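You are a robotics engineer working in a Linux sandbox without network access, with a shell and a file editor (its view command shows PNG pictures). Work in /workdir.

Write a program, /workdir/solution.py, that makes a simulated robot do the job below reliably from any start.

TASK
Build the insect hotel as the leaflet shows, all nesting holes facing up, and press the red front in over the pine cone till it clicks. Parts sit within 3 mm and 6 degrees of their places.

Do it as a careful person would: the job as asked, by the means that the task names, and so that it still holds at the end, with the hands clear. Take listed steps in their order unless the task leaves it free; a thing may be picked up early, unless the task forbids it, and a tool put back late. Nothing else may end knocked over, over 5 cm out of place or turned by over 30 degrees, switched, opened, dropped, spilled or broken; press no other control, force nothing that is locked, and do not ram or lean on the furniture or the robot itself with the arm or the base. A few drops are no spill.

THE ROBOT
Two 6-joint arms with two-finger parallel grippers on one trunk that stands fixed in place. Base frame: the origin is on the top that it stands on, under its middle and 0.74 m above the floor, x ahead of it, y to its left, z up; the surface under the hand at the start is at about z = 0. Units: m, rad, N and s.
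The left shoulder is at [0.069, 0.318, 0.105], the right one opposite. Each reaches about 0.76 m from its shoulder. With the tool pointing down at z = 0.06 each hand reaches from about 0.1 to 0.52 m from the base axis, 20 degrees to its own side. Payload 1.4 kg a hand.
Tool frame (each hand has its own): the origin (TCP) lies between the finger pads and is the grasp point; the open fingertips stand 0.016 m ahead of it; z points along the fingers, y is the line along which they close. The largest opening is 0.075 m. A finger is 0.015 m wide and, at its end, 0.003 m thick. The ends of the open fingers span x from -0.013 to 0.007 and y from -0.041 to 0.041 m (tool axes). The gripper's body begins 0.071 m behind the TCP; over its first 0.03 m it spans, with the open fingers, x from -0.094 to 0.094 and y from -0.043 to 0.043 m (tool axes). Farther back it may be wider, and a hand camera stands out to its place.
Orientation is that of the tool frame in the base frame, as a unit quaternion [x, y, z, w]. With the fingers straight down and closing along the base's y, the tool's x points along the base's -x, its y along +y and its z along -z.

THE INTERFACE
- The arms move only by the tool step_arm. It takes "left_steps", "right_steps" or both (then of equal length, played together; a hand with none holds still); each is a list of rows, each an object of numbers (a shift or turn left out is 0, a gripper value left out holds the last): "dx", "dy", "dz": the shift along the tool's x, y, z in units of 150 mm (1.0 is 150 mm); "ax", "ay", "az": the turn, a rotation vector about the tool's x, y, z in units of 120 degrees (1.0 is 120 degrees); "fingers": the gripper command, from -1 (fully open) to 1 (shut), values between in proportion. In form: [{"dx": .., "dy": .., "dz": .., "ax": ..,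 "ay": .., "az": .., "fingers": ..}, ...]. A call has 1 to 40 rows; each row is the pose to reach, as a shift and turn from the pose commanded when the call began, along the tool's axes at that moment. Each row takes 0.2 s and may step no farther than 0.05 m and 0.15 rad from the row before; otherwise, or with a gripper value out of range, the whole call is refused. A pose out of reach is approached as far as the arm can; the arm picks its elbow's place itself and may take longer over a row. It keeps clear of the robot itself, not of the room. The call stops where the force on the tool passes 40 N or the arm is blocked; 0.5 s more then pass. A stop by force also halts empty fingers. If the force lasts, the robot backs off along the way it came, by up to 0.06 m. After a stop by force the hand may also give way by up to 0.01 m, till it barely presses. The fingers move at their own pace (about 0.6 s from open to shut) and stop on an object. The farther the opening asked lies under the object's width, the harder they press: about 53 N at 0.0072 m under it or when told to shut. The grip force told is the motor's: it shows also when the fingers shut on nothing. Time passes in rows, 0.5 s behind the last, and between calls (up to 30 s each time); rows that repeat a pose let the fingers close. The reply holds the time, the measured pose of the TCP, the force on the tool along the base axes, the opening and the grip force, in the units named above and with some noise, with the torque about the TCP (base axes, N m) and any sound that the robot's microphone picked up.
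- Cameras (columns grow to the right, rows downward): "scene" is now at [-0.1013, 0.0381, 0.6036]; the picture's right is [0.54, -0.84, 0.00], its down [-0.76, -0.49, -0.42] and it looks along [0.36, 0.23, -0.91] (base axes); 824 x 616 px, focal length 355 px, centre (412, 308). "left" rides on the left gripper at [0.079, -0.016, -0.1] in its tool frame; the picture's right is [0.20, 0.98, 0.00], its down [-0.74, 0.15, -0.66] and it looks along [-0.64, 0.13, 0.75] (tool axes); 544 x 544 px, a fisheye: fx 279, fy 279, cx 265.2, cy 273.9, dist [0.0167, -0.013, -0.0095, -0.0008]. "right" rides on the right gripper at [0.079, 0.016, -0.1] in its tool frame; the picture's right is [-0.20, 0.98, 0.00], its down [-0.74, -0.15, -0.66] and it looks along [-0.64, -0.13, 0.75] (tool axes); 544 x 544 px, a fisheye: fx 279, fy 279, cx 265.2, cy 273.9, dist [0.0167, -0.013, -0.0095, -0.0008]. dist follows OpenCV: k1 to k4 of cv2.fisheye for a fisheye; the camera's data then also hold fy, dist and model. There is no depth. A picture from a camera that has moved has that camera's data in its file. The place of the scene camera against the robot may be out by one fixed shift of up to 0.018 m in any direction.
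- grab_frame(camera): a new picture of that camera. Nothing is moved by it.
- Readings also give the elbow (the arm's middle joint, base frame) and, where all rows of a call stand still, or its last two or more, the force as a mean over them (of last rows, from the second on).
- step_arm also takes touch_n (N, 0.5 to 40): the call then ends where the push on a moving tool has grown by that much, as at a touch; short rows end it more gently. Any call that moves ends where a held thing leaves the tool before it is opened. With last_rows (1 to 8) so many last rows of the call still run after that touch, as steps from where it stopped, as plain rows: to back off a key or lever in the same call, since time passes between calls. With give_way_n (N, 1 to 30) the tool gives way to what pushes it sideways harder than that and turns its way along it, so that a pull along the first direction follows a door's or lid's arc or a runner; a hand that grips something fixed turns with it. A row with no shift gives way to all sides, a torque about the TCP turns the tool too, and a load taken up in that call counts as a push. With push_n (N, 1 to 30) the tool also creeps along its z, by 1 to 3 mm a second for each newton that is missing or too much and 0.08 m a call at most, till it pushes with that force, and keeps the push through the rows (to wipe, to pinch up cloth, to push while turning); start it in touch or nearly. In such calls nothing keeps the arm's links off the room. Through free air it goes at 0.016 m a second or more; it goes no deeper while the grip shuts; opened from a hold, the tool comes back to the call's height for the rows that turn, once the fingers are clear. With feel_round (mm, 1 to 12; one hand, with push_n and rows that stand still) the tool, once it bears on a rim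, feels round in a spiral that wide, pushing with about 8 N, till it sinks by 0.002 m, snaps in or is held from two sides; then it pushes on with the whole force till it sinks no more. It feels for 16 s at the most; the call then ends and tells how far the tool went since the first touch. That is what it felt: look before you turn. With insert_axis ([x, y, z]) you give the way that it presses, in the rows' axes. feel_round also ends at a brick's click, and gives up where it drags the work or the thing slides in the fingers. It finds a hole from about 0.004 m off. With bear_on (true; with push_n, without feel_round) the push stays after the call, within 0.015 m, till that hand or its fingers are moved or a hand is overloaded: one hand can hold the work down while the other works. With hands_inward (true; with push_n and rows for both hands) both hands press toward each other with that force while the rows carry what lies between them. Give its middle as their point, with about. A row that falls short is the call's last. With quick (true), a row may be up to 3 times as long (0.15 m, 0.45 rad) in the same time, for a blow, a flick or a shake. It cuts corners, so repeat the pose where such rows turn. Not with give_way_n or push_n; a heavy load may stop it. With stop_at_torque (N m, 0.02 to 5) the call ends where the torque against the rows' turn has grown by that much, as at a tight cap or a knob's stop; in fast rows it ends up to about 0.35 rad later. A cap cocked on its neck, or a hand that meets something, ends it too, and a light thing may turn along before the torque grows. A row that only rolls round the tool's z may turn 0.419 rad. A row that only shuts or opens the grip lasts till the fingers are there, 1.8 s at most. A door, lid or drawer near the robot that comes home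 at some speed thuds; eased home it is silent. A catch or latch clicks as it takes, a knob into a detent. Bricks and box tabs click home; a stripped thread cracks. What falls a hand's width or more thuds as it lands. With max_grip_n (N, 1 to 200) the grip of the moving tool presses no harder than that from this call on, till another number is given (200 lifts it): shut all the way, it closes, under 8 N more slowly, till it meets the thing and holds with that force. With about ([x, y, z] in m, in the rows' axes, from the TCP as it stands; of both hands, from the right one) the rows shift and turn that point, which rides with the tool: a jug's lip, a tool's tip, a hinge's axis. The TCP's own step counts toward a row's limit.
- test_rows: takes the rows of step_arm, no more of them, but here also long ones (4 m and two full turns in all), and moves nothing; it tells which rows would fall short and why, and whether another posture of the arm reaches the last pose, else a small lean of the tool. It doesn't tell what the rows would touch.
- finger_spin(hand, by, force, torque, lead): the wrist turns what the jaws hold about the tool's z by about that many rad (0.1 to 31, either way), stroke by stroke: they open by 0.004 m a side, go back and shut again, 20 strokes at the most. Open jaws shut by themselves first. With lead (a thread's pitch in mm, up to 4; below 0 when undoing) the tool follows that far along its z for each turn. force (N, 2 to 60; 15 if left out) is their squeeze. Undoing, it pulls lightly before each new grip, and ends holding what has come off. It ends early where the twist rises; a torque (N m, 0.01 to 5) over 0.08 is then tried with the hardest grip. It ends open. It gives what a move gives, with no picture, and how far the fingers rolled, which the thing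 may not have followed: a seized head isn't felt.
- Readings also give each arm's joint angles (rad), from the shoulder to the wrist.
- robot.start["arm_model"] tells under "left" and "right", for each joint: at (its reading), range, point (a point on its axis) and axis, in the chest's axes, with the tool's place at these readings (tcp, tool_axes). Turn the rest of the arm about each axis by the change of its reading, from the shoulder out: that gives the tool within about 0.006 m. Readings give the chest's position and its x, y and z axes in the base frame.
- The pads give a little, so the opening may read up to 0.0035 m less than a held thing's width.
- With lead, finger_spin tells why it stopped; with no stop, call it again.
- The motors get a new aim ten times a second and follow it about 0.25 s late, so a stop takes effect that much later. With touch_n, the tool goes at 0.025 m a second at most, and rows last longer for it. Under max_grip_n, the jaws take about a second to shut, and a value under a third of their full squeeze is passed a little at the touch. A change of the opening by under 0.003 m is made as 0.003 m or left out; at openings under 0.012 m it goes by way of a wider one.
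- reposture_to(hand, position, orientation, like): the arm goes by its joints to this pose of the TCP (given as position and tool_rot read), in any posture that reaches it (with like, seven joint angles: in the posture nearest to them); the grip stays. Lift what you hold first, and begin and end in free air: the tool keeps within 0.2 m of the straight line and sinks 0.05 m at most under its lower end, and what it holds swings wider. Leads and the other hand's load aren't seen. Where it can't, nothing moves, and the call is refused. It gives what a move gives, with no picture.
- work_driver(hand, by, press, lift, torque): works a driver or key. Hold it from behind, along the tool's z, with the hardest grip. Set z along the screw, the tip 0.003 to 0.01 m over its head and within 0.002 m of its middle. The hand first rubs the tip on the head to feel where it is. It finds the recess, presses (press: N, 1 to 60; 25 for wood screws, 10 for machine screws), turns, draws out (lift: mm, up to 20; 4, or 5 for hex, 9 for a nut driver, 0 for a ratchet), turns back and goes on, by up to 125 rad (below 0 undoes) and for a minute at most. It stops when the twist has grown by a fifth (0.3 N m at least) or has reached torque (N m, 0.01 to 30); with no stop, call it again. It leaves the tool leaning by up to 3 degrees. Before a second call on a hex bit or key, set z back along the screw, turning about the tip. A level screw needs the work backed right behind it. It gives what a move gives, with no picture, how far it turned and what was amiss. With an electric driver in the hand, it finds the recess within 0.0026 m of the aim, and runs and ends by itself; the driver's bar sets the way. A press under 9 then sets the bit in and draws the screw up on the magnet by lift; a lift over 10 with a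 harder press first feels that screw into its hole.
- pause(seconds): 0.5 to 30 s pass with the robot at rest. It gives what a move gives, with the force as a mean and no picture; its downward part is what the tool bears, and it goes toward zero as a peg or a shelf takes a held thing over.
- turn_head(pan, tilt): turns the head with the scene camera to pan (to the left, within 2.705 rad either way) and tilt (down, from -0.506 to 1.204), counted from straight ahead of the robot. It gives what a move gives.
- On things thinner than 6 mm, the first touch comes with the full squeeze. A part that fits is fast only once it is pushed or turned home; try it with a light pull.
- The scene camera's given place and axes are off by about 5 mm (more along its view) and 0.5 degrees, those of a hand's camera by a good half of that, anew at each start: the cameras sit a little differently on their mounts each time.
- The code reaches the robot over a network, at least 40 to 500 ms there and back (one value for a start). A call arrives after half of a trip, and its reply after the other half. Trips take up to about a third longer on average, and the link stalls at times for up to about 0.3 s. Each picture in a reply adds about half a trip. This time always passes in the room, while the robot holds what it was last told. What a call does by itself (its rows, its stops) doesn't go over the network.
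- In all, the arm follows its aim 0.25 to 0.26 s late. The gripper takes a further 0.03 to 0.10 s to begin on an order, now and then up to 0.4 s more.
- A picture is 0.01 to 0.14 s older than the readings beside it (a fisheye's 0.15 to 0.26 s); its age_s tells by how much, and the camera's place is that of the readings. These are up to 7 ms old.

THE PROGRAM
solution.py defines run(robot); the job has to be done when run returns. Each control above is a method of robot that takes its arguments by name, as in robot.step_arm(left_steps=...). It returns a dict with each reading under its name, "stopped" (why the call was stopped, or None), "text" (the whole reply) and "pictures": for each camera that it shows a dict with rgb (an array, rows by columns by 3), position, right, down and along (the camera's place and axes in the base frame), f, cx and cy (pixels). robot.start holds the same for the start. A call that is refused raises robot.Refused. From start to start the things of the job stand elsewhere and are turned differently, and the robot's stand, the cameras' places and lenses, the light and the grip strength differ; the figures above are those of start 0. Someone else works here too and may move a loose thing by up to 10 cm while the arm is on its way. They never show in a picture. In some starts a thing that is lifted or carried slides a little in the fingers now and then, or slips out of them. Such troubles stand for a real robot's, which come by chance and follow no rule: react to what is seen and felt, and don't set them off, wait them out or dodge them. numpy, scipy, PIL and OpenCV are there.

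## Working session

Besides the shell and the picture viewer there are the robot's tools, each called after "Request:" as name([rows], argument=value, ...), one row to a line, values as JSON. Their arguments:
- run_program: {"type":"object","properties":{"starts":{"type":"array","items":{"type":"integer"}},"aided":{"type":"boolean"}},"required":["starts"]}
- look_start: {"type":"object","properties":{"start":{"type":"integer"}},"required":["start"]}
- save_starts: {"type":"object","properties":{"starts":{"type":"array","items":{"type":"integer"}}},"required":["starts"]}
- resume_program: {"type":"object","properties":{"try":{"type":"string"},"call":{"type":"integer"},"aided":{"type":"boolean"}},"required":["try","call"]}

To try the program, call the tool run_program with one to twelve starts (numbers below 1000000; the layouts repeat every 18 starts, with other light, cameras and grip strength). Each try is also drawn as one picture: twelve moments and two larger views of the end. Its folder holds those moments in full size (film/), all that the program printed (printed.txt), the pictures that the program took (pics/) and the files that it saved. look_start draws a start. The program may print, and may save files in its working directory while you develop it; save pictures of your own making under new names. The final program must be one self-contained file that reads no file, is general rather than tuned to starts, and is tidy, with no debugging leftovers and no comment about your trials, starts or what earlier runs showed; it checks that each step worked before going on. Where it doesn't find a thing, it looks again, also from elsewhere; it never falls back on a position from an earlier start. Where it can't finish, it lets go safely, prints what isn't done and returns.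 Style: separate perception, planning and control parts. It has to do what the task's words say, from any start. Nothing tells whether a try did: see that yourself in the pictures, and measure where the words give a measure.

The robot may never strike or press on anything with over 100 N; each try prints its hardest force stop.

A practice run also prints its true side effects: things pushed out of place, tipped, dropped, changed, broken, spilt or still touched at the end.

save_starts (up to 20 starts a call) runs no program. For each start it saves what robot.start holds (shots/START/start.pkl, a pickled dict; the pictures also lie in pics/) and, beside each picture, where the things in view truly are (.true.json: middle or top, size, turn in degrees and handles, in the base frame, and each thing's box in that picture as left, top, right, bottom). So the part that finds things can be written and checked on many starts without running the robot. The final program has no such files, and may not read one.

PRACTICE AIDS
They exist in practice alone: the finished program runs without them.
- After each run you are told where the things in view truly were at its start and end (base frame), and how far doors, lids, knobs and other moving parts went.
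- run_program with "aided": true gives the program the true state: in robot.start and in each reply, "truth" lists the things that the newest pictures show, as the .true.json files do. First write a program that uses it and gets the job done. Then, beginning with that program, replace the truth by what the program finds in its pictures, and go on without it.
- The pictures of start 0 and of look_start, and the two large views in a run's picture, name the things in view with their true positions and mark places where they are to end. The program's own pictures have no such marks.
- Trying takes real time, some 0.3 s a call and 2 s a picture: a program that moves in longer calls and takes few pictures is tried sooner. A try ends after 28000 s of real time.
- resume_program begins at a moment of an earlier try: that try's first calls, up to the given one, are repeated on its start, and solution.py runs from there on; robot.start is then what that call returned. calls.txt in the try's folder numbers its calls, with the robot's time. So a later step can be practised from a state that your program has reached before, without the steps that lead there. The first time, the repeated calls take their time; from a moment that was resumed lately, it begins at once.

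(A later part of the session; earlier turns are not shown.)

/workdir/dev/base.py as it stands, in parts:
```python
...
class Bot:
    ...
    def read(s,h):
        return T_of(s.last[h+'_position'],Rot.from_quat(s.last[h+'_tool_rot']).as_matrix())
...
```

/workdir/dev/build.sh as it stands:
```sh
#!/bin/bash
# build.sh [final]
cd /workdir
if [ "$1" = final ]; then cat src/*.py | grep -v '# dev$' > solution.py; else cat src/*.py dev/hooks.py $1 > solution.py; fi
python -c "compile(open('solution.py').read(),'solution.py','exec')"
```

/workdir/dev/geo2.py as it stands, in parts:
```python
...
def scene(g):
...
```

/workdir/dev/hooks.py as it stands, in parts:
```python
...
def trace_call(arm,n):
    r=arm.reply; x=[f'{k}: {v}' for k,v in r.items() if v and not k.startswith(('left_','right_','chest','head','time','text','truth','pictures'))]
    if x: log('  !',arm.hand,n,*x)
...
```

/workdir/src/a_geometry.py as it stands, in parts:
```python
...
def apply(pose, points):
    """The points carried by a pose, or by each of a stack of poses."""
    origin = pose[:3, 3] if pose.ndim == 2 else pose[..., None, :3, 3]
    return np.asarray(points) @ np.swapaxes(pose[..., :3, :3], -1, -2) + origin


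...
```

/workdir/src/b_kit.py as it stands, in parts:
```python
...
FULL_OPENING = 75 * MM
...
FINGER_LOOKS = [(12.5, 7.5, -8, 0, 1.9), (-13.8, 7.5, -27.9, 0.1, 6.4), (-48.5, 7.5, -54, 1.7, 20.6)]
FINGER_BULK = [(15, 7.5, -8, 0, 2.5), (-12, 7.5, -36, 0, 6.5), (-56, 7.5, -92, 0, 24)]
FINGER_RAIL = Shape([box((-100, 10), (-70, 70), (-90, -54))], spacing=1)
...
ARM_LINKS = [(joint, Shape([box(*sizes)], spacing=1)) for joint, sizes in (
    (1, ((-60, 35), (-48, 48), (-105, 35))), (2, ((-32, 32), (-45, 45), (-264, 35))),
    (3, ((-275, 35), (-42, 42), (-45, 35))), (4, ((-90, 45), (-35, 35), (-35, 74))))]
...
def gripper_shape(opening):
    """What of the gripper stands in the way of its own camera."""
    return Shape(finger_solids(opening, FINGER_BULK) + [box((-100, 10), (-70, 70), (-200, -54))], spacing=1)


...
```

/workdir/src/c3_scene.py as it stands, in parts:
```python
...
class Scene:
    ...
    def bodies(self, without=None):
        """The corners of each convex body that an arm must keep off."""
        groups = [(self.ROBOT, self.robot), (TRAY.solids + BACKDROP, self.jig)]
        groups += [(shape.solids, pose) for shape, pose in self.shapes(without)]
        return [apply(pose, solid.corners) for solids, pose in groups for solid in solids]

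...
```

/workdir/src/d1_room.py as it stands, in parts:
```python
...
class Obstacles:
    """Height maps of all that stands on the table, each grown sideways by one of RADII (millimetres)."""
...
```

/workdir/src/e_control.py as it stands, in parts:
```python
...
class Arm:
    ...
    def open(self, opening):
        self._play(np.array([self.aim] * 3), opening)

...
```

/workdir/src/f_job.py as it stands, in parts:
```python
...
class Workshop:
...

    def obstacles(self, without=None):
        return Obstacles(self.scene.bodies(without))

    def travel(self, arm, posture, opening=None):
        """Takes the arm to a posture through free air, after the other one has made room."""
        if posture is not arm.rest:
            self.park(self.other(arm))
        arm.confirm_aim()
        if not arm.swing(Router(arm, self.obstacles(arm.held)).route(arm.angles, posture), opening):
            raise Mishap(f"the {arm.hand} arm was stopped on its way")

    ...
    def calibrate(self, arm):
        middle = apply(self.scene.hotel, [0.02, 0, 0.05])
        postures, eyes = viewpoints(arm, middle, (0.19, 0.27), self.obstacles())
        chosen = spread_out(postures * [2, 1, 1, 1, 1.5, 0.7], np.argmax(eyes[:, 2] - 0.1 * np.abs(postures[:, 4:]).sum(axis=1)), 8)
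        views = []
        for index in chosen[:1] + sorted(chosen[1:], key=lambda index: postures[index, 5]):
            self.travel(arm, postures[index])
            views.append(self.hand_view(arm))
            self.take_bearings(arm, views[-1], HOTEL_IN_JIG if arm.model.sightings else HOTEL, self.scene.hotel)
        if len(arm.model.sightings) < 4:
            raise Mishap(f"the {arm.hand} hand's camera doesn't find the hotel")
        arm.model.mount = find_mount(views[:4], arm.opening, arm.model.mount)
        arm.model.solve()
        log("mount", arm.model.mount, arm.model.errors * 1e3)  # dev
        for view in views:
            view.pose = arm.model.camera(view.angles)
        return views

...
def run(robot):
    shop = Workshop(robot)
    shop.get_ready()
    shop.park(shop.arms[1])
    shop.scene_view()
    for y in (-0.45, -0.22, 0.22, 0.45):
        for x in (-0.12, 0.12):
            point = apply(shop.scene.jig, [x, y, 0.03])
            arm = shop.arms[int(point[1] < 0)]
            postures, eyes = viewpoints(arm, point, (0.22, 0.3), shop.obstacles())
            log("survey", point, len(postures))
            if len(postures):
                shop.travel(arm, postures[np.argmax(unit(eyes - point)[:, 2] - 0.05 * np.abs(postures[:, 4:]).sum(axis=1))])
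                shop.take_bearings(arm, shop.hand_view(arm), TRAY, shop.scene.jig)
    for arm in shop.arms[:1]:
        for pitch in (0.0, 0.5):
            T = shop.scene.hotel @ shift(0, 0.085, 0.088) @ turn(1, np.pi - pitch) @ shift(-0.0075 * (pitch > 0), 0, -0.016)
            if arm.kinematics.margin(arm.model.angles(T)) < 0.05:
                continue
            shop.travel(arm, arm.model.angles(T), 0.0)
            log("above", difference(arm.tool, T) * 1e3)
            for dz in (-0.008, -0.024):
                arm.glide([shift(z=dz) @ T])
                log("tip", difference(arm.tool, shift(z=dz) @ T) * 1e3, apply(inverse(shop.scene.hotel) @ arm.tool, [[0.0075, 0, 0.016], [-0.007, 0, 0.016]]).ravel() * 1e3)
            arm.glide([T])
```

```bash
cd /workdir; cat runs/009_start5/log.txt; cat runs/009_start0/log.txt; cat runs/009_start5/printed.txt | tail -5; ls runs/009_start5
```

```text
   3    4   ! left 22 left joints allow a turn about the tool's z of: [2.094, -2.094]
   5    7   ! right 22 right joints allow a turn about the tool's z of: [2.094, -2.094]
   7    9 hotel <285.0 17.2 0.0 yaw0.2 lean0.0,0.0>
   8   12   ! left 28 left joints allow a turn about the tool's z of: [2.443, -1.745]
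   9   14 bearings left 0.801 835 [-17.1 -10.6 5.4 -32.4 -36.4 38.7]
  10   16   ! left 19 left joints allow a turn about the tool's z of: [4.189, 0.0]
  11   18 bearings left 0.674 1351 [-5.0 -4.0 2.3 -10.1 6.1 -2.6]
  12   20   ! left 15 left joints allow a turn about the tool's z of: [4.014, -0.349]
  13   22 bearings left 0.722 1193 [-0.2 4.3 2.6 1.1 -9.6 -2.8]
  14   25   ! left 18 left joints allow a turn about the tool's z of: [2.269, -2.094]
  15   26 bearings left 0.636 1388 [-1.5 -0.2 0.0 -3.7 -2.3 -4.0]
  16   29   ! left 16 left joints allow a turn about the tool's z of: [2.094, -2.269]
  17   30 bearings left 0.652 1269 [-0.33 1.73 -1.75 -0.84 1.32 1.02]
  18   32   ! left 14 left joints allow a turn about the tool's z of: [1.396, -2.967]
  19   34 bearings left 0.636 1219 [-0.72 -0.74 0.14 1.91 -0.49 -1.13]
  20   36   ! left 20 left joints allow a turn about the tool's z of: [0.175, -4.014]
  21   38 bearings left 0.645 1204 [-2.3 -1.5 -0.3 7.7 -3.5 -4.8]
  22   40   ! left 14 left joints allow a turn about the tool's z of: [0.0, -4.189]
  23   42 bearings left 0.633 978 [0.4 1.2 -1.1 -1.4 1.1 5.8]
  23   42 mount <79.3 -17.1 -104.2 yaw78.4 lean-39.5,7.4> [-25.3 -1.3 1.2 4.5 -9.4 -0.8 0.0 -0.0 0.3 -1.8 -1.4 -0.3 0.0 -0.0 -0.5 0.1 -1.7 3.6 1.3 -0.0 -0.3 -0.4 -50.0 1.7 0.1 -0.0 2.6 -2.2 -3.9 -1.7 0.1 0.5 -0.3 -0.1 1.1 32.0 -0.2 -0.0 0.3 -5.0 -8.7 -2.6 0.0 1.0 1.0 -1.9 9.0 0.0]
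  24   47   ! left 40 left joints allow a turn about the tool's z of: [2.094, -2.269]
  25   48   ! left 6 left joints allow a turn about the tool's z of: [2.094, -2.094]
  26   51   ! right 32 right joints allow a turn about the tool's z of: [2.443, -1.745]
  27   52 bearings right 0.805 805 [-17.5 -1.4 0.9 12.2 13.9 -3.6]
  28   55   ! right 27 right joints allow a turn about the tool's z of: [4.014, -0.175]
  29   56 bearings right 0.705 1403 [-0.1 1.1 -1.9 -0.2 -12.8 -9.9]
  30   59   ! right 22 right joints allow a turn about the tool's z of: [3.84, -0.524]
  31   61 bearings right 0.69 1084 [0.1 -5.4 3.6 9.9 -17.8 4.5]
  32   62   ! right 8 right joints allow a turn about the tool's z of: [3.491, -0.873]
  33   64 bearings right 0.677 1412 [-2.8 -1.7 -0.3 -6.2 3.2 3.6]
  34   66   ! right 25 right joints allow a turn about the tool's z of: [2.793, -1.396]
  35   68 bearings right 0.657 1198 [-2.3 0.4 0.2 3.0 -4.0 -2.0]
  36   70   ! right 18 right joints allow a turn about the tool's z of: [1.047, -3.316]
  37   72 bearings right 0.637 1392 [0.6 1.2 0.3 0.2 -3.5 -5.8]
  38   73   ! right 9 right joints allow a turn about the tool's z of: [0.175, -4.014]
  39   75 bearings right 0.605 1241 [-0.81 0.46 -0.06 -0.43 1.54 3.17]
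  40   78   ! right 27 right joints allow a turn about the tool's z of: [0.175, -4.014]
  41   80 bearings right 0.761 1097 [1.42 0.94 0.38 1.43 1.59 2.74]
  41   80 mount <79.8 17.1 -105.2 yaw101.7 lean-39.5,-7.1> [-13.3 -5.0 2.4 -0.4 -15.3 0.5 -0.3 0.0 0.6 3.7 -4.9 0.2 -0.9 0.0 -2.1 1.8 9.4 -1.6 1.0 0.0 -0.8 -4.4 -28.8 -5.3 0.4 0.1 0.5 20.3 -1.5 -1.5 0.4 0.4 -0.2 1.6 2.6 -4.2 0.2 0.4 0.2 3.9 -6.2 -0.0 0.0 1.9 0.6 11.1 10.5 0.0]
  42   83   ! right 23 right joints allow a turn about the tool's z of: [2.094, -2.094]
  43   85 survey [0.17 -0.43 0.03] 46
  44   87   ! right 24 right joints allow a turn about the tool's z of: [2.967, -1.222]
  45   88 bearings right 0.538 282 [-1.4 -1.6 0.3 9.6 4.6 -9.4]
  45   88 survey [0.41 -0.43 0.03] 307
  46   90   ! right 22 right joints allow a turn about the tool's z of: [1.571, -2.618]
  47   91 bearings right 0.536 173 [-0.4 -0.5 3.2 -4.7 -4.4 1.8]
  47   91 survey [0.17 -0.20 0.03] 35
  48   95   ! right 37 right joints allow a turn about the tool's z of: [3.142, -1.396]
  49   96 bearings right 0.559 527 [-0.8 -1.9 -0.6 -6.7 -5.2 1.0]
  49   96 survey [0.41 -0.20 0.03] 323
  50  100   ! right 38 right joints allow a turn about the tool's z of: [0.873, -3.316]
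  51  101 bearings right 0.592 379 [-0.4 1.6 1.4 -3.2 2.0 5.9]
  51  101 survey [0.16 0.24 0.03] 10
  52  103   ! right 18 right joints allow a turn about the tool's z of: [2.094, -2.094]
  53  106   ! left 22 left joints allow a turn about the tool's z of: [1.92, -2.443]
  54  107 bearings left 0.638 926 [0.9 1.6 -1.2 -4.9 -6.0 -0.5]
  54  107 survey [0.40 0.24 0.03] 303
  55  110   ! left 25 left joints allow a turn about the tool's z of: [3.665, -0.524]
  56  110 bearings left 0.776 453 [-1.9 -1.5 -0.2 0.3 -11.6 -0.6]
  56  110 survey [0.16 0.47 0.03] 130
  57  113   ! left 27 left joints allow a turn about the tool's z of: [1.222, -3.142]
  58  114 bearings left 0.652 438 [1.4 -2.2 -1.6 -6.8 -3.4 -1.8]
  58  114 survey [0.40 0.47 0.03] 318
  59  117   ! left 36 left joints allow a turn about the tool's z of: [3.84, -0.349]
  60  118 bearings left 0.761 571 [-1.21 -1.15 -2.71 2.04 -0.42 0.53]
  61  121   ! left 31 left joints allow a turn about the tool's z of: [2.793, -1.396]
  61  121 above [0.3 0.6 0.7 -3.0 2.1 4.7]
  62  123   ! left 4 left joints allow a turn about the tool's z of: [2.793, -1.396]
  62  123 tip [0.3 0.5 1.4 -5.1 -1.9 4.7] [-7.2 85.4 81.4 7.3 85.4 81.4]
  63  124   ! left 7 left joints allow a turn about the tool's z of: [2.793, -1.396]
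  63  124 tip [0.4 -0.0 7.6 -7.0 -3.9 2.6] [-7.0 84.9 71.6 7.5 84.9 71.6]
  64  126   ! left 10 left joints allow a turn about the tool's z of: [2.793, -1.396]
  65  127   ! left 8 left joints allow a turn about the tool's z of: [2.967, -1.396]
  65  127 above [0.3 -0.1 -0.4 4.5 6.2 -0.6]
  66  128   ! left 4 left joints allow a turn about the tool's z of: [2.967, -1.396]
  66  128 tip [-0.54 0.60 0.11 0.52 2.30 -1.65] [-0.6 85.6 80.1 12.2 85.6 87.0]
  67  130   ! left 7 left joints allow a turn about the tool's z of: [2.967, -1.396]
  67  130 tip [0.1 -0.4 7.5 -5.3 -5.8 -3.2] [0.2 84.5 71.5 12.9 84.5 78.6]
  68  132   ! left 9 left joints allow a turn about the tool's z of: [2.967, -1.396]
  68  132 end cpu 14.5 MB 256
   3    5   ! left 22 left joints allow a turn about the tool's z of: [2.094, -2.094]
   5    8   ! right 22 right joints allow a turn about the tool's z of: [2.094, -2.094]
   7   10 hotel <237.7 276.8 0.0 yaw0.0 lean0.0,0.0>
   8   12   ! left 19 left joints allow a turn about the tool's z of: [2.269, -2.443]
   9   14 bearings left 0.804 817 [-13.7 4.3 8.6 -14.9 -53.2 16.9]
  10   16   ! left 21 left joints allow a turn about the tool's z of: [4.189, -0.349]
  11   18 bearings left 0.76 1095 [3.3 -1.3 0.8 -4.3 -8.8 -4.7]
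  12   20   ! left 14 left joints allow a turn about the tool's z of: [0.698, -0.873]
  13   22 bearings left 0.698 1191 [-3.6 -2.7 -1.3 -1.5 -1.3 1.4]
  14   24   ! left 17 left joints allow a turn about the tool's z of: [3.316, -1.222]
  15   26 bearings left 0.831 757 [-0.1 1.1 -0.7 6.5 -3.8 -0.8]
  16   27   ! left 10 left joints allow a turn about the tool's z of: [2.094, -1.92]
  17   29 bearings left 0.677 1092 [-0.0 0.8 -0.3 0.3 -4.0 -1.2]
  18   33   ! left 37 left joints allow a turn about the tool's z of: [1.222, -2.967]
  19   34 bearings left 0.774 874 [-1.2 1.8 -0.7 1.6 4.2 7.5]
  20   36   ! left 10 left joints allow a turn about the tool's z of: [0.698, -4.189]
  21   38 bearings left 0.578 1205 [-0.9 1.7 -0.4 -8.0 -10.4 -0.1]
  22   39   ! left 9 left joints allow a turn about the tool's z of: [0.349, -4.189]
  23   41 bearings left 0.608 1126 [-0.6 0.8 -2.1 -7.0 2.7 1.6]
  23   41 mount <79.9 -16.9 -106.8 yaw78.5 lean-39.8,7.4> [-19.8 9.2 -1.3 3.8 -3.5 -5.0 -1.3 0.4 -0.3 1.6 -10.3 -2.4 -0.0 0.4 0.9 -5.6 -9.5 -0.6 0.1 0.4 0.1 3.8 -46.0 10.4 1.2 0.4 -0.8 -6.7 -1.6 -5.3 1.2 0.4 -0.1 -0.5 2.6 24.8 0.0 0.1 0.1 -6.2 -4.5 -2.1 0.0 1.4 1.8 1.5 -9.0 0.0]
  24   45   ! left 34 left joints allow a turn about the tool's z of: [2.094, -2.094]
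  25   49   ! right 40 right joints allow a turn about the tool's z of: [1.92, -2.094]
  26   50   ! right 11 right joints allow a turn about the tool's z of: [1.92, -2.094]
  27   51 bearings right 0.749 852 [-2.5 0.2 0.8 -54.1 -68.4 15.6]
  28   54   ! right 24 right joints allow a turn about the tool's z of: [4.014, -0.175]
  29   56 bearings right 0.682 1123 [2.1 8.0 -0.7 -9.9 -1.3 -0.3]
  30   57   ! right 7 right joints allow a turn about the tool's z of: [0.873, -0.175]
  31   59 bearings right 0.775 1191 [1.2 0.0 0.9 1.7 -4.7 0.2]
  32   60   ! right 9 right joints allow a turn about the tool's z of: [3.491, -0.698]
  33   62 bearings right 0.725 1107 [-0.92 -0.30 1.79 -0.32 1.45 -0.98]
  34   65   ! right 20 right joints allow a turn about the tool's z of: [2.094, -1.92]
  35   66 bearings right 0.661 1094 [-0.1 0.0 0.5 5.2 -6.5 -5.3]
  36   69   ! right 23 right joints allow a turn about the tool's z of: [0.698, -1.047]
  37   70 bearings right 0.73 1333 [-0.9 -0.4 -0.6 -2.0 -4.4 4.4]
  38   73   ! right 14 right joints allow a turn about the tool's z of: [0.349, -0.349]
  39   74 bearings right 0.523 1446 [-0.5 0.1 -0.6 -0.4 3.4 -1.6]
  40   76   ! right 11 right joints allow a turn about the tool's z of: [0.0, -4.014]
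  41   78 bearings right 0.668 1186 [-1.61 -0.24 -0.05 -1.97 -2.33 3.06]
  41   78 mount <80.4 13.7 -103.0 yaw101.3 lean-39.8,-7.3> [-1.4 11.3 1.3 -9.1 6.9 19.5 -1.5 -0.2 0.3 1.4 -0.7 8.8 -0.2 -0.1 0.6 4.8 2.2 3.1 -1.1 -0.1 -0.1 -1.0 25.9 -0.6 -0.0 -0.0 -1.8 -73.0 2.0 1.7 -0.0 -0.0 -0.1 -6.1 -4.3 37.6 0.6 0.1 0.1 4.6 -6.4 -3.1 0.0 -0.8 -1.4 3.5 -3.7 0.0]
  42   82   ! right 40 right joints allow a turn about the tool's z of: [2.094, -2.269]
  43   83   ! right 5 right joints allow a turn about the tool's z of: [2.094, -2.094]
  44   84 survey [0.12 -0.17 0.03] 21
  45   86   ! right 19 right joints allow a turn about the tool's z of: [1.396, -2.793]
  46   88 bearings right 0.43 448 [0.6 -0.6 2.1 20.6 6.4 -23.3]
  46   88 survey [0.36 -0.17 0.03] 365
  47   90   ! right 17 right joints allow a turn about the tool's z of: [0.698, -3.491]
  48   91 bearings right 0.514 210 [0.7 -0.2 -2.3 2.1 2.0 -4.8]
  48   91 survey [0.12 0.06 0.03] 145
  49   93   ! right 17 right joints allow a turn about the tool's z of: [2.094, -2.094]
  50   96   ! left 24 left joints allow a turn about the tool's z of: [2.793, -1.571]
  51   97 bearings left 0.626 453 [2.3 1.5 1.4 2.5 -5.3 -0.7]
  51   97 survey [0.36 0.06 0.03] 285
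  52   99   ! left 12 left joints allow a turn about the tool's z of: [2.443, -1.745]
  53  100 bearings left 0.428 396 [-1.5 -0.7 -0.2 1.6 -6.3 -3.0]
  53  100 survey [0.12 0.50 0.03] 116
  54  103   ! left 31 left joints allow a turn about the tool's z of: [3.142, -1.222]
  55  104 bearings left 0.744 393 [-0.2 0.3 -1.4 -4.6 3.3 -3.4]
  55  104 survey [0.36 0.50 0.03] 336
  56  106   ! left 13 left joints allow a turn about the tool's z of: [3.665, -0.524]
  57  107 bearings left 0.785 451 [-1.1 1.2 0.5 0.6 -8.3 -0.5]
  57  107 survey [0.12 0.73 0.03] 308
  58  109   ! left 14 left joints allow a turn about the tool's z of: [3.491, -0.698]
  59  110 bearings left 0.721 340 [1.6 -0.4 -0.1 3.3 -3.0 -2.4]
  59  110 survey [0.36 0.73 0.03] 221
  60  111   ! left 11 left joints allow a turn about the tool's z of: [1.047, -0.524]
  61  112 bearings left 0.8 371 [-1.1 1.1 -0.1 1.0 -6.2 -1.7]
  62  116   ! left 32 left joints allow a turn about the tool's z of: [1.92, -2.443]
  62  116 above [0.46 0.33 -0.71 -1.28 1.99 1.87]
  63  116   ! left 4 left joints allow a turn about the tool's z of: [1.92, -2.443]
  63  116 tip [0.1 0.3 1.3 -3.2 -2.0 3.7] [-7.4 85.2 81.3 7.1 85.2 81.3]
  64  118   ! left 7 left joints allow a turn about the tool's z of: [1.92, -2.443]
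  64  118 tip [0.5 0.1 7.1 -1.2 -6.1 -0.3] [-6.9 85.1 71.0 7.6 85.1 71.1]
  65  120   ! left 10 left joints allow a turn about the tool's z of: [1.92, -2.443]
  66  121   ! left 8 left joints allow a turn about the tool's z of: [1.92, -2.618]
  66  121 above [0.3 0.6 0.3 4.3 1.7 3.6]
  67  122   ! left 4 left joints allow a turn about the tool's z of: [1.92, -2.618]
  67  122 tip [-0.64 -0.24 0.44 2.98 1.68 1.09] [-0.7 84.8 80.4 12.1 84.8 87.4]
  68  123   ! left 7 left joints allow a turn about the tool's z of: [1.92, 0.0]
  68  123 tip [0.9 0.1 7.4 8.6 -14.8 2.4] [1.2 85.3 71.5 13.8 85.3 78.6]
  69  125   ! left 10 left joints allow a turn about the tool's z of: [1.92, -2.618]
  69  125 end cpu 15.3 MB 268
calls.txt
film
film.png
log.txt
pics
printed.txt
solution.py
views
```

View /workdir/runs/009_start5/film.png

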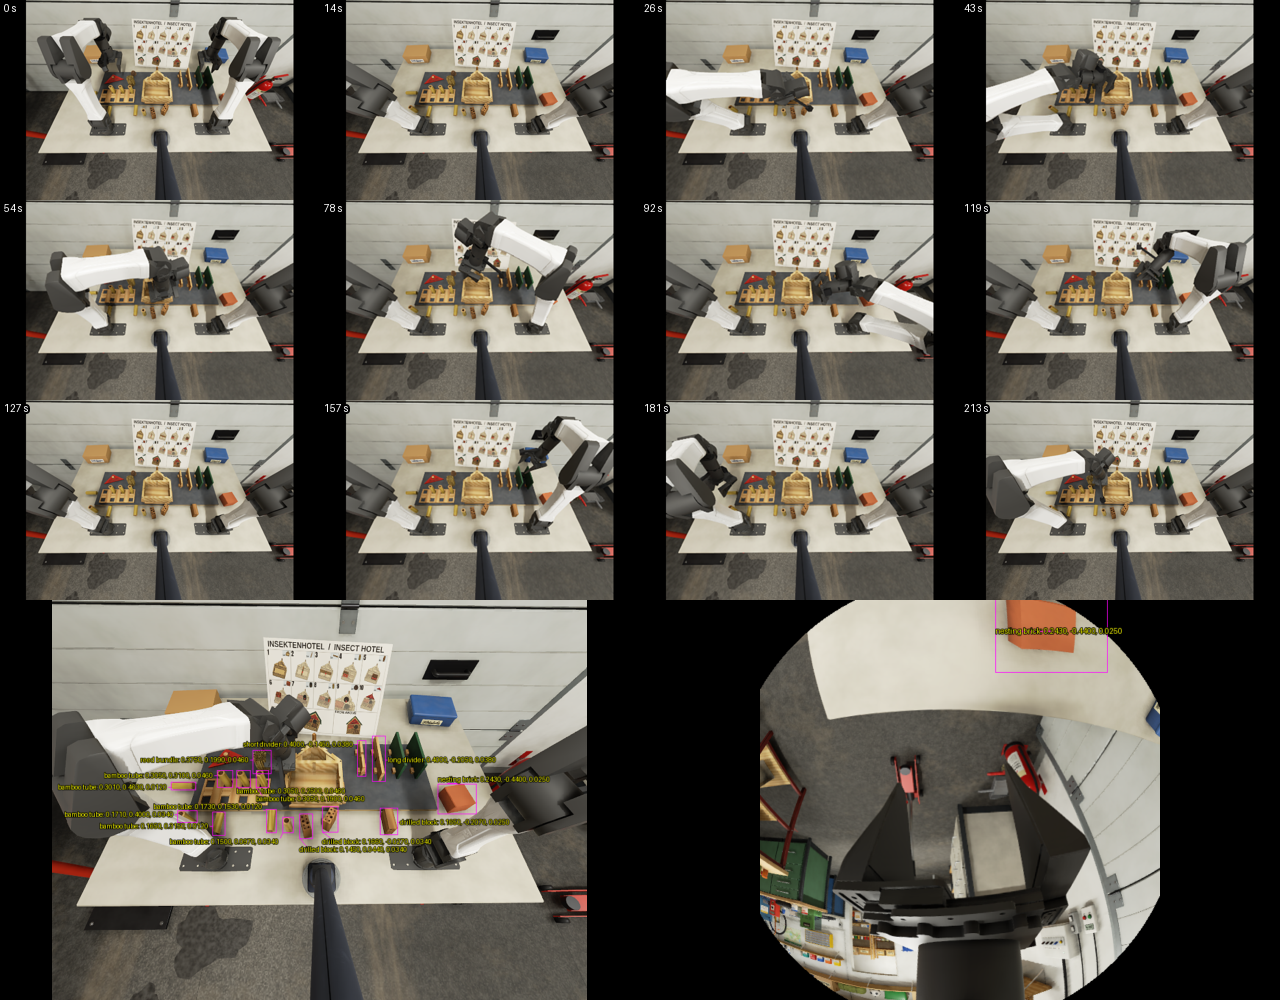

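```bash
cd /workdir; sed -i "s/('left_','right_','chest'/('left_','right_','left joints','right joints','chest'/" dev/hooks.py; sed -i 's/FINGER_BULK = \[(15,/FINGER_BULK = [(16,/' src/b_kit.py; dev/build.sh
```

```text
(no output)
```

Request:
run_program(starts=[1,2,3,4,6,7,8,9], aided=true)

```text
start 1: the program crashed; ended at 90 s after 32 calls; force stops 0; side effects: none; picture: runs/010_start1/film.png
truly, at the start (base frame, m): short divider middle [0.4, 0.055, 0.038], turned 0.0 degrees; long divider middle [0.4, -0.005, 0.038], turned 0.0 degrees; bamboo tube middle [0.164, 0.567, 0.034], turned 38.0 degrees; bamboo tube middle [0.233, 0.613, 0.046], turned 91.0 degrees; bamboo tube middle [0.164, 0.478, 0.012], turned 90.0 degrees; bamboo tube middle [0.17, 0.422, 0.012], turned -88.0 degrees; bamboo tube middle [0.342, 0.611, 0.046], turned -37.0 degrees; bamboo tube middle [0.533, 0.525, 0.012], turned 90.0 degrees; bamboo tube middle [0.305, 0.45, 0.046], turned -150.0 degrees; bamboo tube middle [0.288, 0.082, 0.046], turned 119.0 degrees; drilled block middle [0.145, 0.121, 0.034], turned -174.0 degrees; drilled block middle [0.176, 0.2, 0.034], turned -41.0 degrees; drilled block middle [0.158, -0.019, 0.034], turned -170.0 degrees; nesting brick middle [0.244, -0.166, 0.046], turned 66.0 degrees; reed bundle middle [0.367, 0.363, 0.046], turned -137.0 degrees; pine cone middle [0.444, 0.356, 0.033], turned -112.0 degrees
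truly, at the end (base frame, m): short divider middle [0.4, 0.055, 0.038], turned 0.0 degrees; long divider middle [0.4, -0.005, 0.038], turned 0.0 degrees; bamboo tube middle [0.233, 0.613, 0.046], turned 91.0 degrees; bamboo tube middle [0.164, 0.478, 0.012], turned 90.0 degrees; bamboo tube middle [0.17, 0.422, 0.012], turned -88.0 degrees; bamboo tube middle [0.342, 0.611, 0.046], turned -37.0 degrees; bamboo tube middle [0.533, 0.525, 0.012], turned 90.0 degrees; bamboo tube middle [0.305, 0.45, 0.046], turned -150.0 degrees; bamboo tube middle [0.288, 0.082, 0.046], turned 119.0 degrees; drilled block middle [0.145, 0.121, 0.034], turned -174.0 degrees; drilled block middle [0.176, 0.2, 0.034], turned -41.0 degrees; drilled block middle [0.158, -0.019, 0.034], turned -170.0 degrees; nesting brick middle [0.244, -0.166, 0.046], turned 66.0 degrees; reed bundle middle [0.367, 0.363, 0.046], turned -137.0 degrees; pine cone middle [0.444, 0.356, 0.033], turned -112.0 degrees; roof board middle [0.4, -0.074, 0.052], turned 0.0 degrees
Traceback (most recent call last):
  File "solution.py", line 1262, in run
    try: _run(_Rec(robot))
         ~~~~^^^^^^^^^^^^^
  File "solution.py", line 1212, in run
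    shop.get_ready()
    ~~~~~~~~~~~~~~^^
  File "solution.py", line 1153, in get_ready
    views = [view for arm in self.arms for view in self.calibrate(arm)]
                                                   ~~~~~~~~~~~~~~^^^^^
  File "solution.py", line 1163, in calibrate
    self.travel(arm, postures[index])
    ~~~~~~~~~~~^^^^^^^^^^^^^^^^^^^^^^
  File "solution.py", line 1132, in travel
    raise Mishap(f"the {arm.hand} arm was stopped on its way")
<run_path>.Mishap: the right arm was stopped on its way

start 2: the program ran to its end; ended at 194 s after 69 calls; force stops 0; side effects: none; picture: runs/010_start2/film.png
truly, at the start (base frame, m): short divider middle [0.4, -0.145, 0.038], turned 0.0 degrees; long divider middle [0.4, -0.205, 0.038], turned 0.0 degrees; bamboo tube middle [0.257, 0.412, 0.046], turned 51.0 degrees; bamboo tube middle [0.189, 0.415, 0.034], turned -8.0 degrees; bamboo tube middle [0.174, 0.2, 0.034], turned 145.0 degrees; bamboo tube middle [0.173, 0.28, 0.034], turned 15.0 degrees; bamboo tube middle [0.489, 0.289, 0.046], turned 45.0 degrees; bamboo tube middle [0.305, 0.31, 0.046], turned 160.0 degrees; bamboo tube middle [0.401, 0.256, 0.046], turned 26.0 degrees; bamboo tube middle [0.305, 0.19, 0.046], turned -100.0 degrees; drilled block middle [0.163, -0.123, 0.034], turned 162.0 degrees; drilled block middle [0.162, -0.026, 0.034], turned 11.0 degrees; drilled block middle [0.188, -0.197, 0.034], turned -26.0 degrees; nesting brick middle [0.218, -0.398, 0.042], turned 86.0 degrees; reed bundle middle [0.379, 0.158, 0.046], turned -77.0 degrees; pine cone middle [0.458, 0.195, 0.033], turned -90.0 degrees
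truly, at the end (base frame, m): short divider middle [0.4, -0.145, 0.038], turned 0.0 degrees; long divider middle [0.4, -0.205, 0.038], turned 0.0 degrees; bamboo tube middle [0.257, 0.412, 0.046], turned 51.0 degrees; bamboo tube middle [0.189, 0.415, 0.034], turned -8.0 degrees; bamboo tube middle [0.174, 0.2, 0.034], turned 145.0 degrees; bamboo tube middle [0.173, 0.28, 0.034], turned 15.0 degrees; bamboo tube middle [0.305, 0.31, 0.046], turned 160.0 degrees; bamboo tube middle [0.401, 0.256, 0.046], turned 26.0 degrees; bamboo tube middle [0.305, 0.19, 0.046], turned -100.0 degrees; drilled block middle [0.163, -0.123, 0.034], turned 162.0 degrees; drilled block middle [0.162, -0.026, 0.034], turned 11.0 degrees; drilled block middle [0.188, -0.197, 0.034], turned -26.0 degrees; nesting brick middle [0.218, -0.398, 0.042], turned 86.0 degrees; roof board middle [0.4, -0.274, 0.052], turned 0.0 degrees; roof board middle [0.4, -0.339, 0.052], turned 0.0 degrees; gable front middle [0.398, 0.376, 0.024], turned -67.0 degrees

start 3: the program ran to its end; ended at 223 s after 68 calls; force stops 0; side effects: none; picture: runs/010_start3/film.png
truly, at the start (base frame, m): short divider middle [0.4, -0.145, 0.038], turned 0.0 degrees; long divider middle [0.4, -0.205, 0.038], turned 0.0 degrees; bamboo tube middle [0.164, 0.316, 0.034], turned -5.0 degrees; bamboo tube middle [0.193, 0.013, 0.034], turned -16.0 degrees; bamboo tube middle [0.173, 0.107, 0.034], turned -147.0 degrees; bamboo tube middle [0.375, 0.435, 0.034], turned 80.0 degrees; bamboo tube middle [0.332, 0.417, 0.046], turned -77.0 degrees; bamboo tube middle [0.339, 0.249, 0.046], turned -88.0 degrees; bamboo tube middle [0.305, 0.19, 0.046], turned -100.0 degrees; drilled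 block middle [0.269, -0.129, 0.046], turned -5.0 degrees; drilled block middle [0.175, -0.068, 0.034], turned -159.0 degrees; drilled block middle [0.172, -0.143, 0.034], turned -96.0 degrees; nesting brick middle [0.215, -0.27, 0.046], turned 56.0 degrees; reed bundle middle [0.385, 0.19, 0.046], turned -90.0 degrees; pine cone middle [0.469, 0.187, 0.033], turned 16.0 degrees; roof board middle [0.4, -0.274, 0.052], turned 0.0 degrees
truly, at the end (base frame, m): short divider middle [0.4, -0.145, 0.038], turned 0.0 degrees; long divider middle [0.4, -0.205, 0.038], turned 0.0 degrees; bamboo tube middle [0.169, 0.374, 0.034], turned 24.0 degrees; bamboo tube middle [0.164, 0.316, 0.034], turned -5.0 degrees; bamboo tube middle [0.193, 0.013, 0.034], turned -16.0 degrees; bamboo tube middle [0.173, 0.107, 0.034], turned -147.0 degrees; bamboo tube middle [0.375, 0.435, 0.034], turned 80.0 degrees; bamboo tube middle [0.332, 0.417, 0.046], turned -77.0 degrees; bamboo tube middle [0.339, 0.249, 0.046], turned -88.0 degrees; bamboo tube middle [0.305, 0.19, 0.046], turned -100.0 degrees; drilled block middle [0.269, -0.129, 0.046], turned -5.0 degrees; drilled block middle [0.175, -0.068, 0.034], turned -159.0 degrees; drilled block middle [0.172, -0.143, 0.034], turned -96.0 degrees; nesting brick middle [0.215, -0.27, 0.046], turned 56.0 degrees; reed bundle middle [0.385, 0.19, 0.046], turned -90.0 degrees; roof board middle [0.4, -0.274, 0.052], turned 0.0 degrees

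start 4: the program ran to its end; ended at 194 s after 68 calls; force stops 0; side effects: none; picture: runs/010_start4/film.png
truly, at the start (base frame, m): short divider middle [0.4, -0.045, 0.038], turned 0.0 degrees; long divider middle [0.4, -0.105, 0.038], turned 0.0 degrees; bamboo tube middle [0.197, 0.483, 0.034], turned -164.0 degrees; bamboo tube middle [0.17, 0.429, 0.034], turned -9.0 degrees; bamboo tube middle [0.15, 0.121, 0.034], turned 101.0 degrees; bamboo tube middle [0.188, 0.211, 0.034], turned 52.0 degrees; bamboo tube middle [0.488, 0.388, 0.046], turned -5.0 degrees; bamboo tube middle [0.404, 0.563, 0.012], turned 0.0 degrees; bamboo tube middle [0.357, 0.378, 0.046], turned 179.0 degrees; bamboo tube middle [0.305, 0.29, 0.046], turned -100.0 degrees; drilled block middle [0.168, -0.11, 0.034], turned 103.0 degrees; drilled block middle [0.18, 0.062, 0.039], turned 110.0 degrees; drilled block middle [0.257, -0.115, 0.046], turned -10.0 degrees; nesting brick middle [0.181, -0.223, 0.041], turned -10.0 degrees; reed bundle middle [0.376, 0.267, 0.046], turned 29.0 degrees; pine cone middle [0.458, 0.295, 0.033], turned -90.0 degrees
truly, at the end (base frame, m): short divider middle [0.4, -0.045, 0.038], turned 0.0 degrees; long divider middle [0.4, -0.105, 0.038], turned 0.0 degrees; bamboo tube middle [0.197, 0.483, 0.034], turned -164.0 degrees; bamboo tube middle [0.17, 0.429, 0.034], turned -9.0 degrees; bamboo tube middle [0.15, 0.121, 0.034], turned 101.0 degrees; bamboo tube middle [0.188, 0.211, 0.034], turned 52.0 degrees; bamboo tube middle [0.404, 0.563, 0.012], turned 0.0 degrees; bamboo tube middle [0.357, 0.378, 0.046], turned 179.0 degrees; bamboo tube middle [0.305, 0.29, 0.046], turned -100.0 degrees; drilled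 block middle [0.168, -0.11, 0.034], turned 103.0 degrees; drilled block middle [0.18, 0.062, 0.039], turned 110.0 degrees; drilled block middle [0.257, -0.115, 0.046], turned -10.0 degrees; nesting brick middle [0.181, -0.223, 0.041], turned -10.0 degrees; roof board middle [0.4, -0.174, 0.052], turned 0.0 degrees; roof board middle [0.4, -0.239, 0.052], turned 0.0 degrees; gable front middle [0.416, 0.42, 0.024], turned -90.0 degrees

start 6: the program ran to its end; ended at 175 s after 65 calls; force stops 0; side effects: none; picture: runs/010_start6/film.png
truly, at the start (base frame, m): short divider middle [0.4, -0.345, 0.038], turned 0.0 degrees; long divider middle [0.4, -0.405, 0.038], turned 0.0 degrees; bamboo tube middle [0.166, 0.201, 0.012], turned 91.0 degrees; bamboo tube middle [0.193, 0.147, 0.034], turned 140.0 degrees; bamboo tube middle [0.172, 0.067, 0.012], turned -86.0 degrees; bamboo tube middle [0.145, -0.079, 0.034], turned 90.0 degrees; bamboo tube middle [0.298, 0.218, 0.046], turned 97.0 degrees; bamboo tube middle [0.393, 0.123, 0.046], turned -161.0 degrees; bamboo tube middle [0.403, 0.071, 0.046], turned 84.0 degrees; bamboo tube middle [0.305, -0.01, 0.046], turned -100.0 degrees; drilled block middle [0.278, -0.381, 0.046], turned 52.0 degrees; drilled block middle [0.165, -0.46, 0.034], turned 33.0 degrees; drilled block middle [0.189, -0.169, 0.034], turned -170.0 degrees; nesting brick middle [0.217, -0.575, 0.046], turned 168.0 degrees; reed bundle middle [0.387, 0.003, 0.046], turned 82.0 degrees; pine cone middle [0.461, 0.019, 0.033], turned 91.0 degrees
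truly, at the end (base frame, m): short divider middle [0.4, -0.345, 0.038], turned 0.0 degrees; long divider middle [0.4, -0.405, 0.038], turned 0.0 degrees; bamboo tube middle [0.166, 0.201, 0.012], turned 91.0 degrees; bamboo tube middle [0.193, 0.147, 0.034], turned 140.0 degrees; bamboo tube middle [0.172, 0.067, 0.012], turned -86.0 degrees; bamboo tube middle [0.145, -0.079, 0.034], turned 90.0 degrees; bamboo tube middle [0.298, 0.218, 0.046], turned 97.0 degrees; bamboo tube middle [0.393, 0.123, 0.046], turned -161.0 degrees; bamboo tube middle [0.403, 0.071, 0.046], turned 84.0 degrees; bamboo tube middle [0.305, -0.01, 0.046], turned -100.0 degrees; drilled block middle [0.278, -0.381, 0.046], turned 52.0 degrees; drilled block middle [0.165, -0.46, 0.034], turned 33.0 degrees; drilled block middle [0.189, -0.169, 0.034], turned -170.0 degrees; nesting brick middle [0.217, -0.575, 0.046], turned 168.0 degrees; reed bundle middle [0.387, 0.003, 0.046], turned 82.0 degrees; pine cone middle [0.461, 0.019, 0.033], turned 91.0 degrees

start 7: the program ran to its end; ended at 216 s after 70 calls; force stops 0; side effects: none; picture: runs/010_start7/film.png
truly, at the start (base frame, m): short divider middle [0.4, 0.055, 0.038], turned 0.0 degrees; long divider middle [0.4, -0.005, 0.038], turned 0.0 degrees; bamboo tube middle [0.245, 0.57, 0.046], turned -90.0 degrees; bamboo tube middle [0.189, 0.577, 0.034], turned 83.0 degrees; bamboo tube middle [0.212, 0.361, 0.046], turned -50.0 degrees; bamboo tube middle [0.158, 0.432, 0.034], turned 146.0 degrees; bamboo tube middle [0.277, 0.664, 0.012], turned -177.0 degrees; bamboo tube middle [0.536, 0.557, 0.012], turned -90.0 degrees; bamboo tube middle [0.288, 0.344, 0.046], turned 21.0 degrees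; bamboo tube middle [0.305, 0.39, 0.046], turned -100.0 degrees; drilled block middle [0.154, 0.213, 0.034], turned 153.0 degrees; drilled block middle [0.248, 0.057, 0.046], turned -111.0 degrees; drilled block middle [0.161, 0.077, 0.034], turned 140.0 degrees; nesting brick middle [0.174, -0.08, 0.04], turned -132.0 degrees; reed bundle middle [0.373, 0.364, 0.046], turned -122.0 degrees; pine cone middle [0.458, 0.395, 0.033], turned -90.0 degrees
truly, at the end (base frame, m): short divider middle [0.4, 0.055, 0.038], turned 0.0 degrees; long divider middle [0.4, -0.005, 0.038], turned 0.0 degrees; bamboo tube middle [0.245, 0.57, 0.046], turned -90.0 degrees; bamboo tube middle [0.189, 0.577, 0.034], turned 83.0 degrees; bamboo tube middle [0.212, 0.361, 0.046], turned -50.0 degrees; bamboo tube middle [0.158, 0.432, 0.034], turned 146.0 degrees; bamboo tube middle [0.277, 0.664, 0.012], turned -177.0 degrees; bamboo tube middle [0.536, 0.557, 0.012], turned -90.0 degrees; bamboo tube middle [0.288, 0.344, 0.046], turned 21.0 degrees; bamboo tube middle [0.305, 0.39, 0.046], turned -100.0 degrees; drilled block middle [0.154, 0.213, 0.034], turned 153.0 degrees; drilled block middle [0.248, 0.057, 0.046], turned -111.0 degrees; drilled block middle [0.161, 0.077, 0.034], turned 140.0 degrees; nesting brick middle [0.174, -0.08, 0.04], turned -132.0 degrees; reed bundle middle [0.373, 0.364, 0.046], turned -122.0 degrees; pine cone middle [0.458, 0.395, 0.033], turned -90.0 degrees

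start 8: the program ran to its end; ended at 188 s after 68 calls; force stops 0; side effects: none; picture: runs/010_start8/film.png
truly, at the start (base frame, m): short divider middle [0.4, -0.045, 0.038], turned 0.0 degrees; long divider middle [0.4, -0.105, 0.038], turned 0.0 degrees; bamboo tube middle [0.145, 0.446, 0.034], turned 9.0 degrees; bamboo tube middle [0.224, 0.508, 0.046], turned 1.0 degrees; bamboo tube middle [0.162, 0.235, 0.012], turned -92.0 degrees; bamboo tube middle [0.286, 0.504, 0.046], turned -15.0 degrees; bamboo tube middle [0.375, 0.518, 0.046], turned 165.0 degrees; bamboo tube middle [0.305, 0.35, 0.046], turned -150.0 degrees; bamboo tube middle [0.305, 0.29, 0.046], turned -100.0 degrees; drilled block middle [0.17, 0.115, 0.034], turned -149.0 degrees; drilled block middle [0.16, 0.017, 0.034], turned -15.0 degrees; drilled block middle [0.179, -0.06, 0.034], turned -33.0 degrees; nesting brick middle [0.257, -0.178, 0.046], turned -94.0 degrees; reed bundle middle [0.385, 0.29, 0.046], turned -90.0 degrees; pine cone middle [0.477, 0.309, 0.033], turned 56.0 degrees; roof board middle [0.4, -0.174, 0.052], turned 0.0 degrees
truly, at the end (base frame, m): short divider middle [0.4, -0.045, 0.038], turned 0.0 degrees; long divider middle [0.4, -0.105, 0.038], turned 0.0 degrees; bamboo tube middle [0.145, 0.446, 0.034], turned 9.0 degrees; bamboo tube middle [0.224, 0.508, 0.046], turned 1.0 degrees; bamboo tube middle [0.196, 0.371, 0.034], turned -157.0 degrees; bamboo tube middle [0.162, 0.235, 0.012], turned -92.0 degrees; bamboo tube middle [0.286, 0.504, 0.046], turned -15.0 degrees; bamboo tube middle [0.375, 0.518, 0.046], turned 165.0 degrees; bamboo tube middle [0.305, 0.35, 0.046], turned -150.0 degrees; bamboo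 tube middle [0.305, 0.29, 0.046], turned -100.0 degrees; drilled block middle [0.17, 0.115, 0.034], turned -149.0 degrees; drilled block middle [0.16, 0.017, 0.034], turned -15.0 degrees; drilled block middle [0.179, -0.06, 0.034], turned -33.0 degrees; nesting brick middle [0.257, -0.178, 0.046], turned -94.0 degrees; reed bundle middle [0.385, 0.29, 0.046], turned -90.0 degrees; pine cone middle [0.477, 0.309, 0.033], turned 56.0 degrees

start 9: the program ran to its end; ended at 201 s after 68 calls; force stops 0; side effects: none; picture: runs/010_start9/film.png
truly, at the start (base frame, m): short divider middle [0.4, -0.145, 0.038], turned 0.0 degrees; long divider middle [0.4, -0.205, 0.038], turned 0.0 degrees; bamboo tube middle [0.162, 0.331, 0.034], turned -35.0 degrees; bamboo tube middle [0.184, 0.417, 0.034], turned 123.0 degrees; bamboo tube middle [0.181, 0.127, 0.034], turned 43.0 degrees; bamboo tube middle [0.15, 0.051, 0.034], turned -150.0 degrees; bamboo tube middle [0.337, 0.417, 0.046], turned -172.0 degrees; bamboo tube middle [0.34, 0.323, 0.046], turned -129.0 degrees; bamboo tube middle [0.305, 0.25, 0.046], turned -150.0 degrees; bamboo tube middle [0.305, 0.19, 0.046], turned -100.0 degrees; drilled block middle [0.156, 0.197, 0.012], turned 98.0 degrees; drilled block middle [0.173, -0.258, 0.034], turned 57.0 degrees; drilled block middle [0.182, -0.06, 0.034], turned 7.0 degrees; nesting brick middle [0.213, -0.377, 0.046], turned 161.0 degrees; reed bundle middle [0.369, 0.157, 0.046], turned -38.0 degrees; pine cone middle [0.458, 0.195, 0.033], turned -90.0 degrees
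truly, at the end (base frame, m): short divider middle [0.4, -0.145, 0.038], turned 0.0 degrees; long divider middle [0.4, -0.205, 0.038], turned 0.0 degrees; bamboo tube middle [0.162, 0.331, 0.034], turned -35.0 degrees; bamboo tube middle [0.184, 0.417, 0.034], turned 123.0 degrees; bamboo tube middle [0.181, 0.127, 0.034], turned 43.0 degrees; bamboo tube middle [0.15, 0.051, 0.034], turned -150.0 degrees; bamboo tube middle [0.337, 0.417, 0.046], turned -172.0 degrees; bamboo tube middle [0.34, 0.323, 0.046], turned -129.0 degrees; bamboo tube middle [0.305, 0.25, 0.046], turned -150.0 degrees; bamboo tube middle [0.305, 0.19, 0.046], turned -100.0 degrees; drilled block middle [0.156, 0.197, 0.012], turned 98.0 degrees; drilled block middle [0.173, -0.258, 0.034], turned 57.0 degrees; drilled block middle [0.182, -0.06, 0.034], turned 7.0 degrees; nesting brick middle [0.213, -0.377, 0.046], turned 161.0 degrees; reed bundle middle [0.369, 0.157, 0.046], turned -38.0 degrees; roof board middle [0.4, -0.274, 0.052], turned 0.0 degrees
```

```bash
cd /workdir; tail -22 runs/010_start1/log.txt | cut -c1-260 | head -12; grep -h ' ! ' runs/010_start*/log.txt | cut -c1-250; for s in 1 2 3 4 6 7 8 9; do echo $s; grep -h mount runs/010_start$s/log.txt | cut -c1-60; grep -h tip runs/010_start$s/log.txt | sed -n '2p;4p'; done; tail -3 runs/010_start1/calls.txt | cut -c1-400
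```

```text
  27   54 bearings right 0.787 851 [-6.5 -3.3 -1.1 3.4 -15.7 -34.3]
  29   59 bearings right 0.723 1094 [3.7 1.1 0.6 -10.9 -2.7 -1.4]
  31   62 bearings right 0.737 1154 [-0.2 -1.6 -0.9 3.9 -1.3 2.5]
  32   64   ! right 8 right hand out of reach, approached as far as the arm can: row 6 (row 6: the arm would meet the other arm; short by 0.004 m and 0.035 rad)
  32   64 Traceback (most recent call last):
  File "solution.py", line 1262, in run
    try: _run(_Rec(robot))
         ~~~~^^^^^^^^^^^^^
  File "solution.py", line 1212, in run
    shop.get_ready()
    ~~~~~~~~~~~~~~^^
  File "solution.py", line 1153, in get_ready
  32   64   ! right 8 right hand out of reach, approached as far as the arm can: row 6 (row 6: the arm would meet the other arm; short by 0.004 m and 0.035 rad)
1
  23   44 mount <76.8 -15.0 -101.2 yaw78.4 lean-39.5,7.5> [-
2
  23   42 mount <78.6 -14.5 -103.6 yaw78.5 lean-39.8,7.3> [-
  41   83 mount <71.9 16.1 -98.1 yaw101.6 lean-39.5,-7.4> [0
  64  125 tip [-0.8 0.3 7.2 -0.5 -2.3 -0.1] [-8.3 85.3 71.2 6.2 85.3 71.2]
  68  131 tip [0.6 -1.0 6.9 -3.6 -4.0 -2.9] [0.7 83.9 70.9 13.4 83.9 77.9]
3
  23   49 mount <79.7 -13.5 -103.0 yaw78.5 lean-39.8,7.5> [-
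  41   91 mount <75.9 13.9 -100.7 yaw101.7 lean-39.8,-7.3> [
  63  139 tip [-0.1 -0.2 7.3 -5.3 -8.9 1.9] [-7.4 84.7 71.3 7.1 84.7 71.4]
  67  145 tip [-0.3 0.1 6.9 -5.4 -4.7 -4.6] [-0.3 85.0 70.9 12.4 85.0 78.0]
4
  23   45 mount <78.0 -16.0 -104.7 yaw78.5 lean-39.7,7.6> [-
  41   87 mount <80.5 14.7 -104.8 yaw101.5 lean-39.8,-7.3> [
  63  123 tip [0.1 -0.4 7.0 -2.6 -7.6 1.2] [-7.2 84.5 70.9 7.3 84.5 71.0]
  67  129 tip [-0.0 -0.5 7.4 -5.6 -5.7 2.6] [0.1 84.4 71.4 12.8 84.4 78.4]
6
  24   43 mount <77.9 -15.6 -102.2 yaw78.5 lean-39.7,7.2> [2
  42   83 mount <77.7 16.6 -102.1 yaw101.6 lean-39.8,-7.3> [
  64  119 tip [-0.1 0.3 7.9 -8.3 -1.2 -1.0] [-0.1 85.1 71.9 12.6 85.2 78.8]
7
  23   48 mount <78.5 -15.9 -102.0 yaw78.6 lean-39.9,7.4> [-
  42   89 mount <74.9 17.1 -99.9 yaw101.6 lean-39.4,-7.3> [3
  65  133 tip [0.1 -0.3 6.7 -2.0 -2.6 4.7] [-7.3 84.6 70.6 7.2 84.7 70.7]
  69  140 tip [-0.1 -0.7 6.8 1.9 -3.9 -3.1] [-0.0 84.4 70.8 12.7 84.3 77.8]
8
  23   43 mount <76.0 -13.6 -97.3 yaw78.5 lean-39.6,7.5> [-2
  41   84 mount <77.1 15.4 -100.5 yaw101.6 lean-39.7,-7.4> [
  63  121 tip [0.5 0.8 6.7 2.3 -0.9 2.8] [-7.0 85.9 70.7 7.5 85.9 70.8]
  67  127 tip [0.5 -0.7 7.2 -3.7 -6.0 -0.8] [0.6 84.3 71.2 13.3 84.3 78.2]
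9
  23   45 mount <78.7 -13.0 -99.6 yaw78.4 lean-39.6,7.4> [22
  41   86 mount <74.1 14.8 -97.5 yaw101.4 lean-39.7,-7.2> [-
  63  128 tip [0.4 -1.2 7.4 -6.4 -0.1 5.5] [-7.1 83.6 71.4 7.4 83.7 71.4]
  67  133 tip [0.3 0.1 7.3 0.3 -1.3 -0.1] [0.4 85.1 71.3 13.1 85.1 78.2]
30 87.5 s step_arm
31 87.7 s grab_frame
32 90.3 s step_arm
```

```bash
cd /workdir; python - <<'E'
import re
p='src/f_job.py'; s=open(p).read()
s=s.replace('''    def obstacles(self, without=None):
        return Obstacles(self.scene.bodies(without))
''','''    def obstacles(self, arm, without=None):
        """What stands in this arm's way while the other one is parked."""
        other = self.other(arm)
        frames = other.model.frames(other.rest)
        parked = [apply(frames[joint], shape.corners) for joint, shape in [*ARM_LINKS, (-1, gripper_shape(FULL_OPENING))]]
        return Obstacles(self.scene.bodies(without) + parked)
''').replace('self.obstacles(arm.held)','self.obstacles(arm, arm.held)').replace('self.obstacles())','self.obstacles(arm))').replace('shop.obstacles())','shop.obstacles(arm))')
s=s[:s.index('    for arm in shop.arms[:1]:')]
open(p,'w').write(s)
E
dev/build.sh
```

```text
(no output)
```

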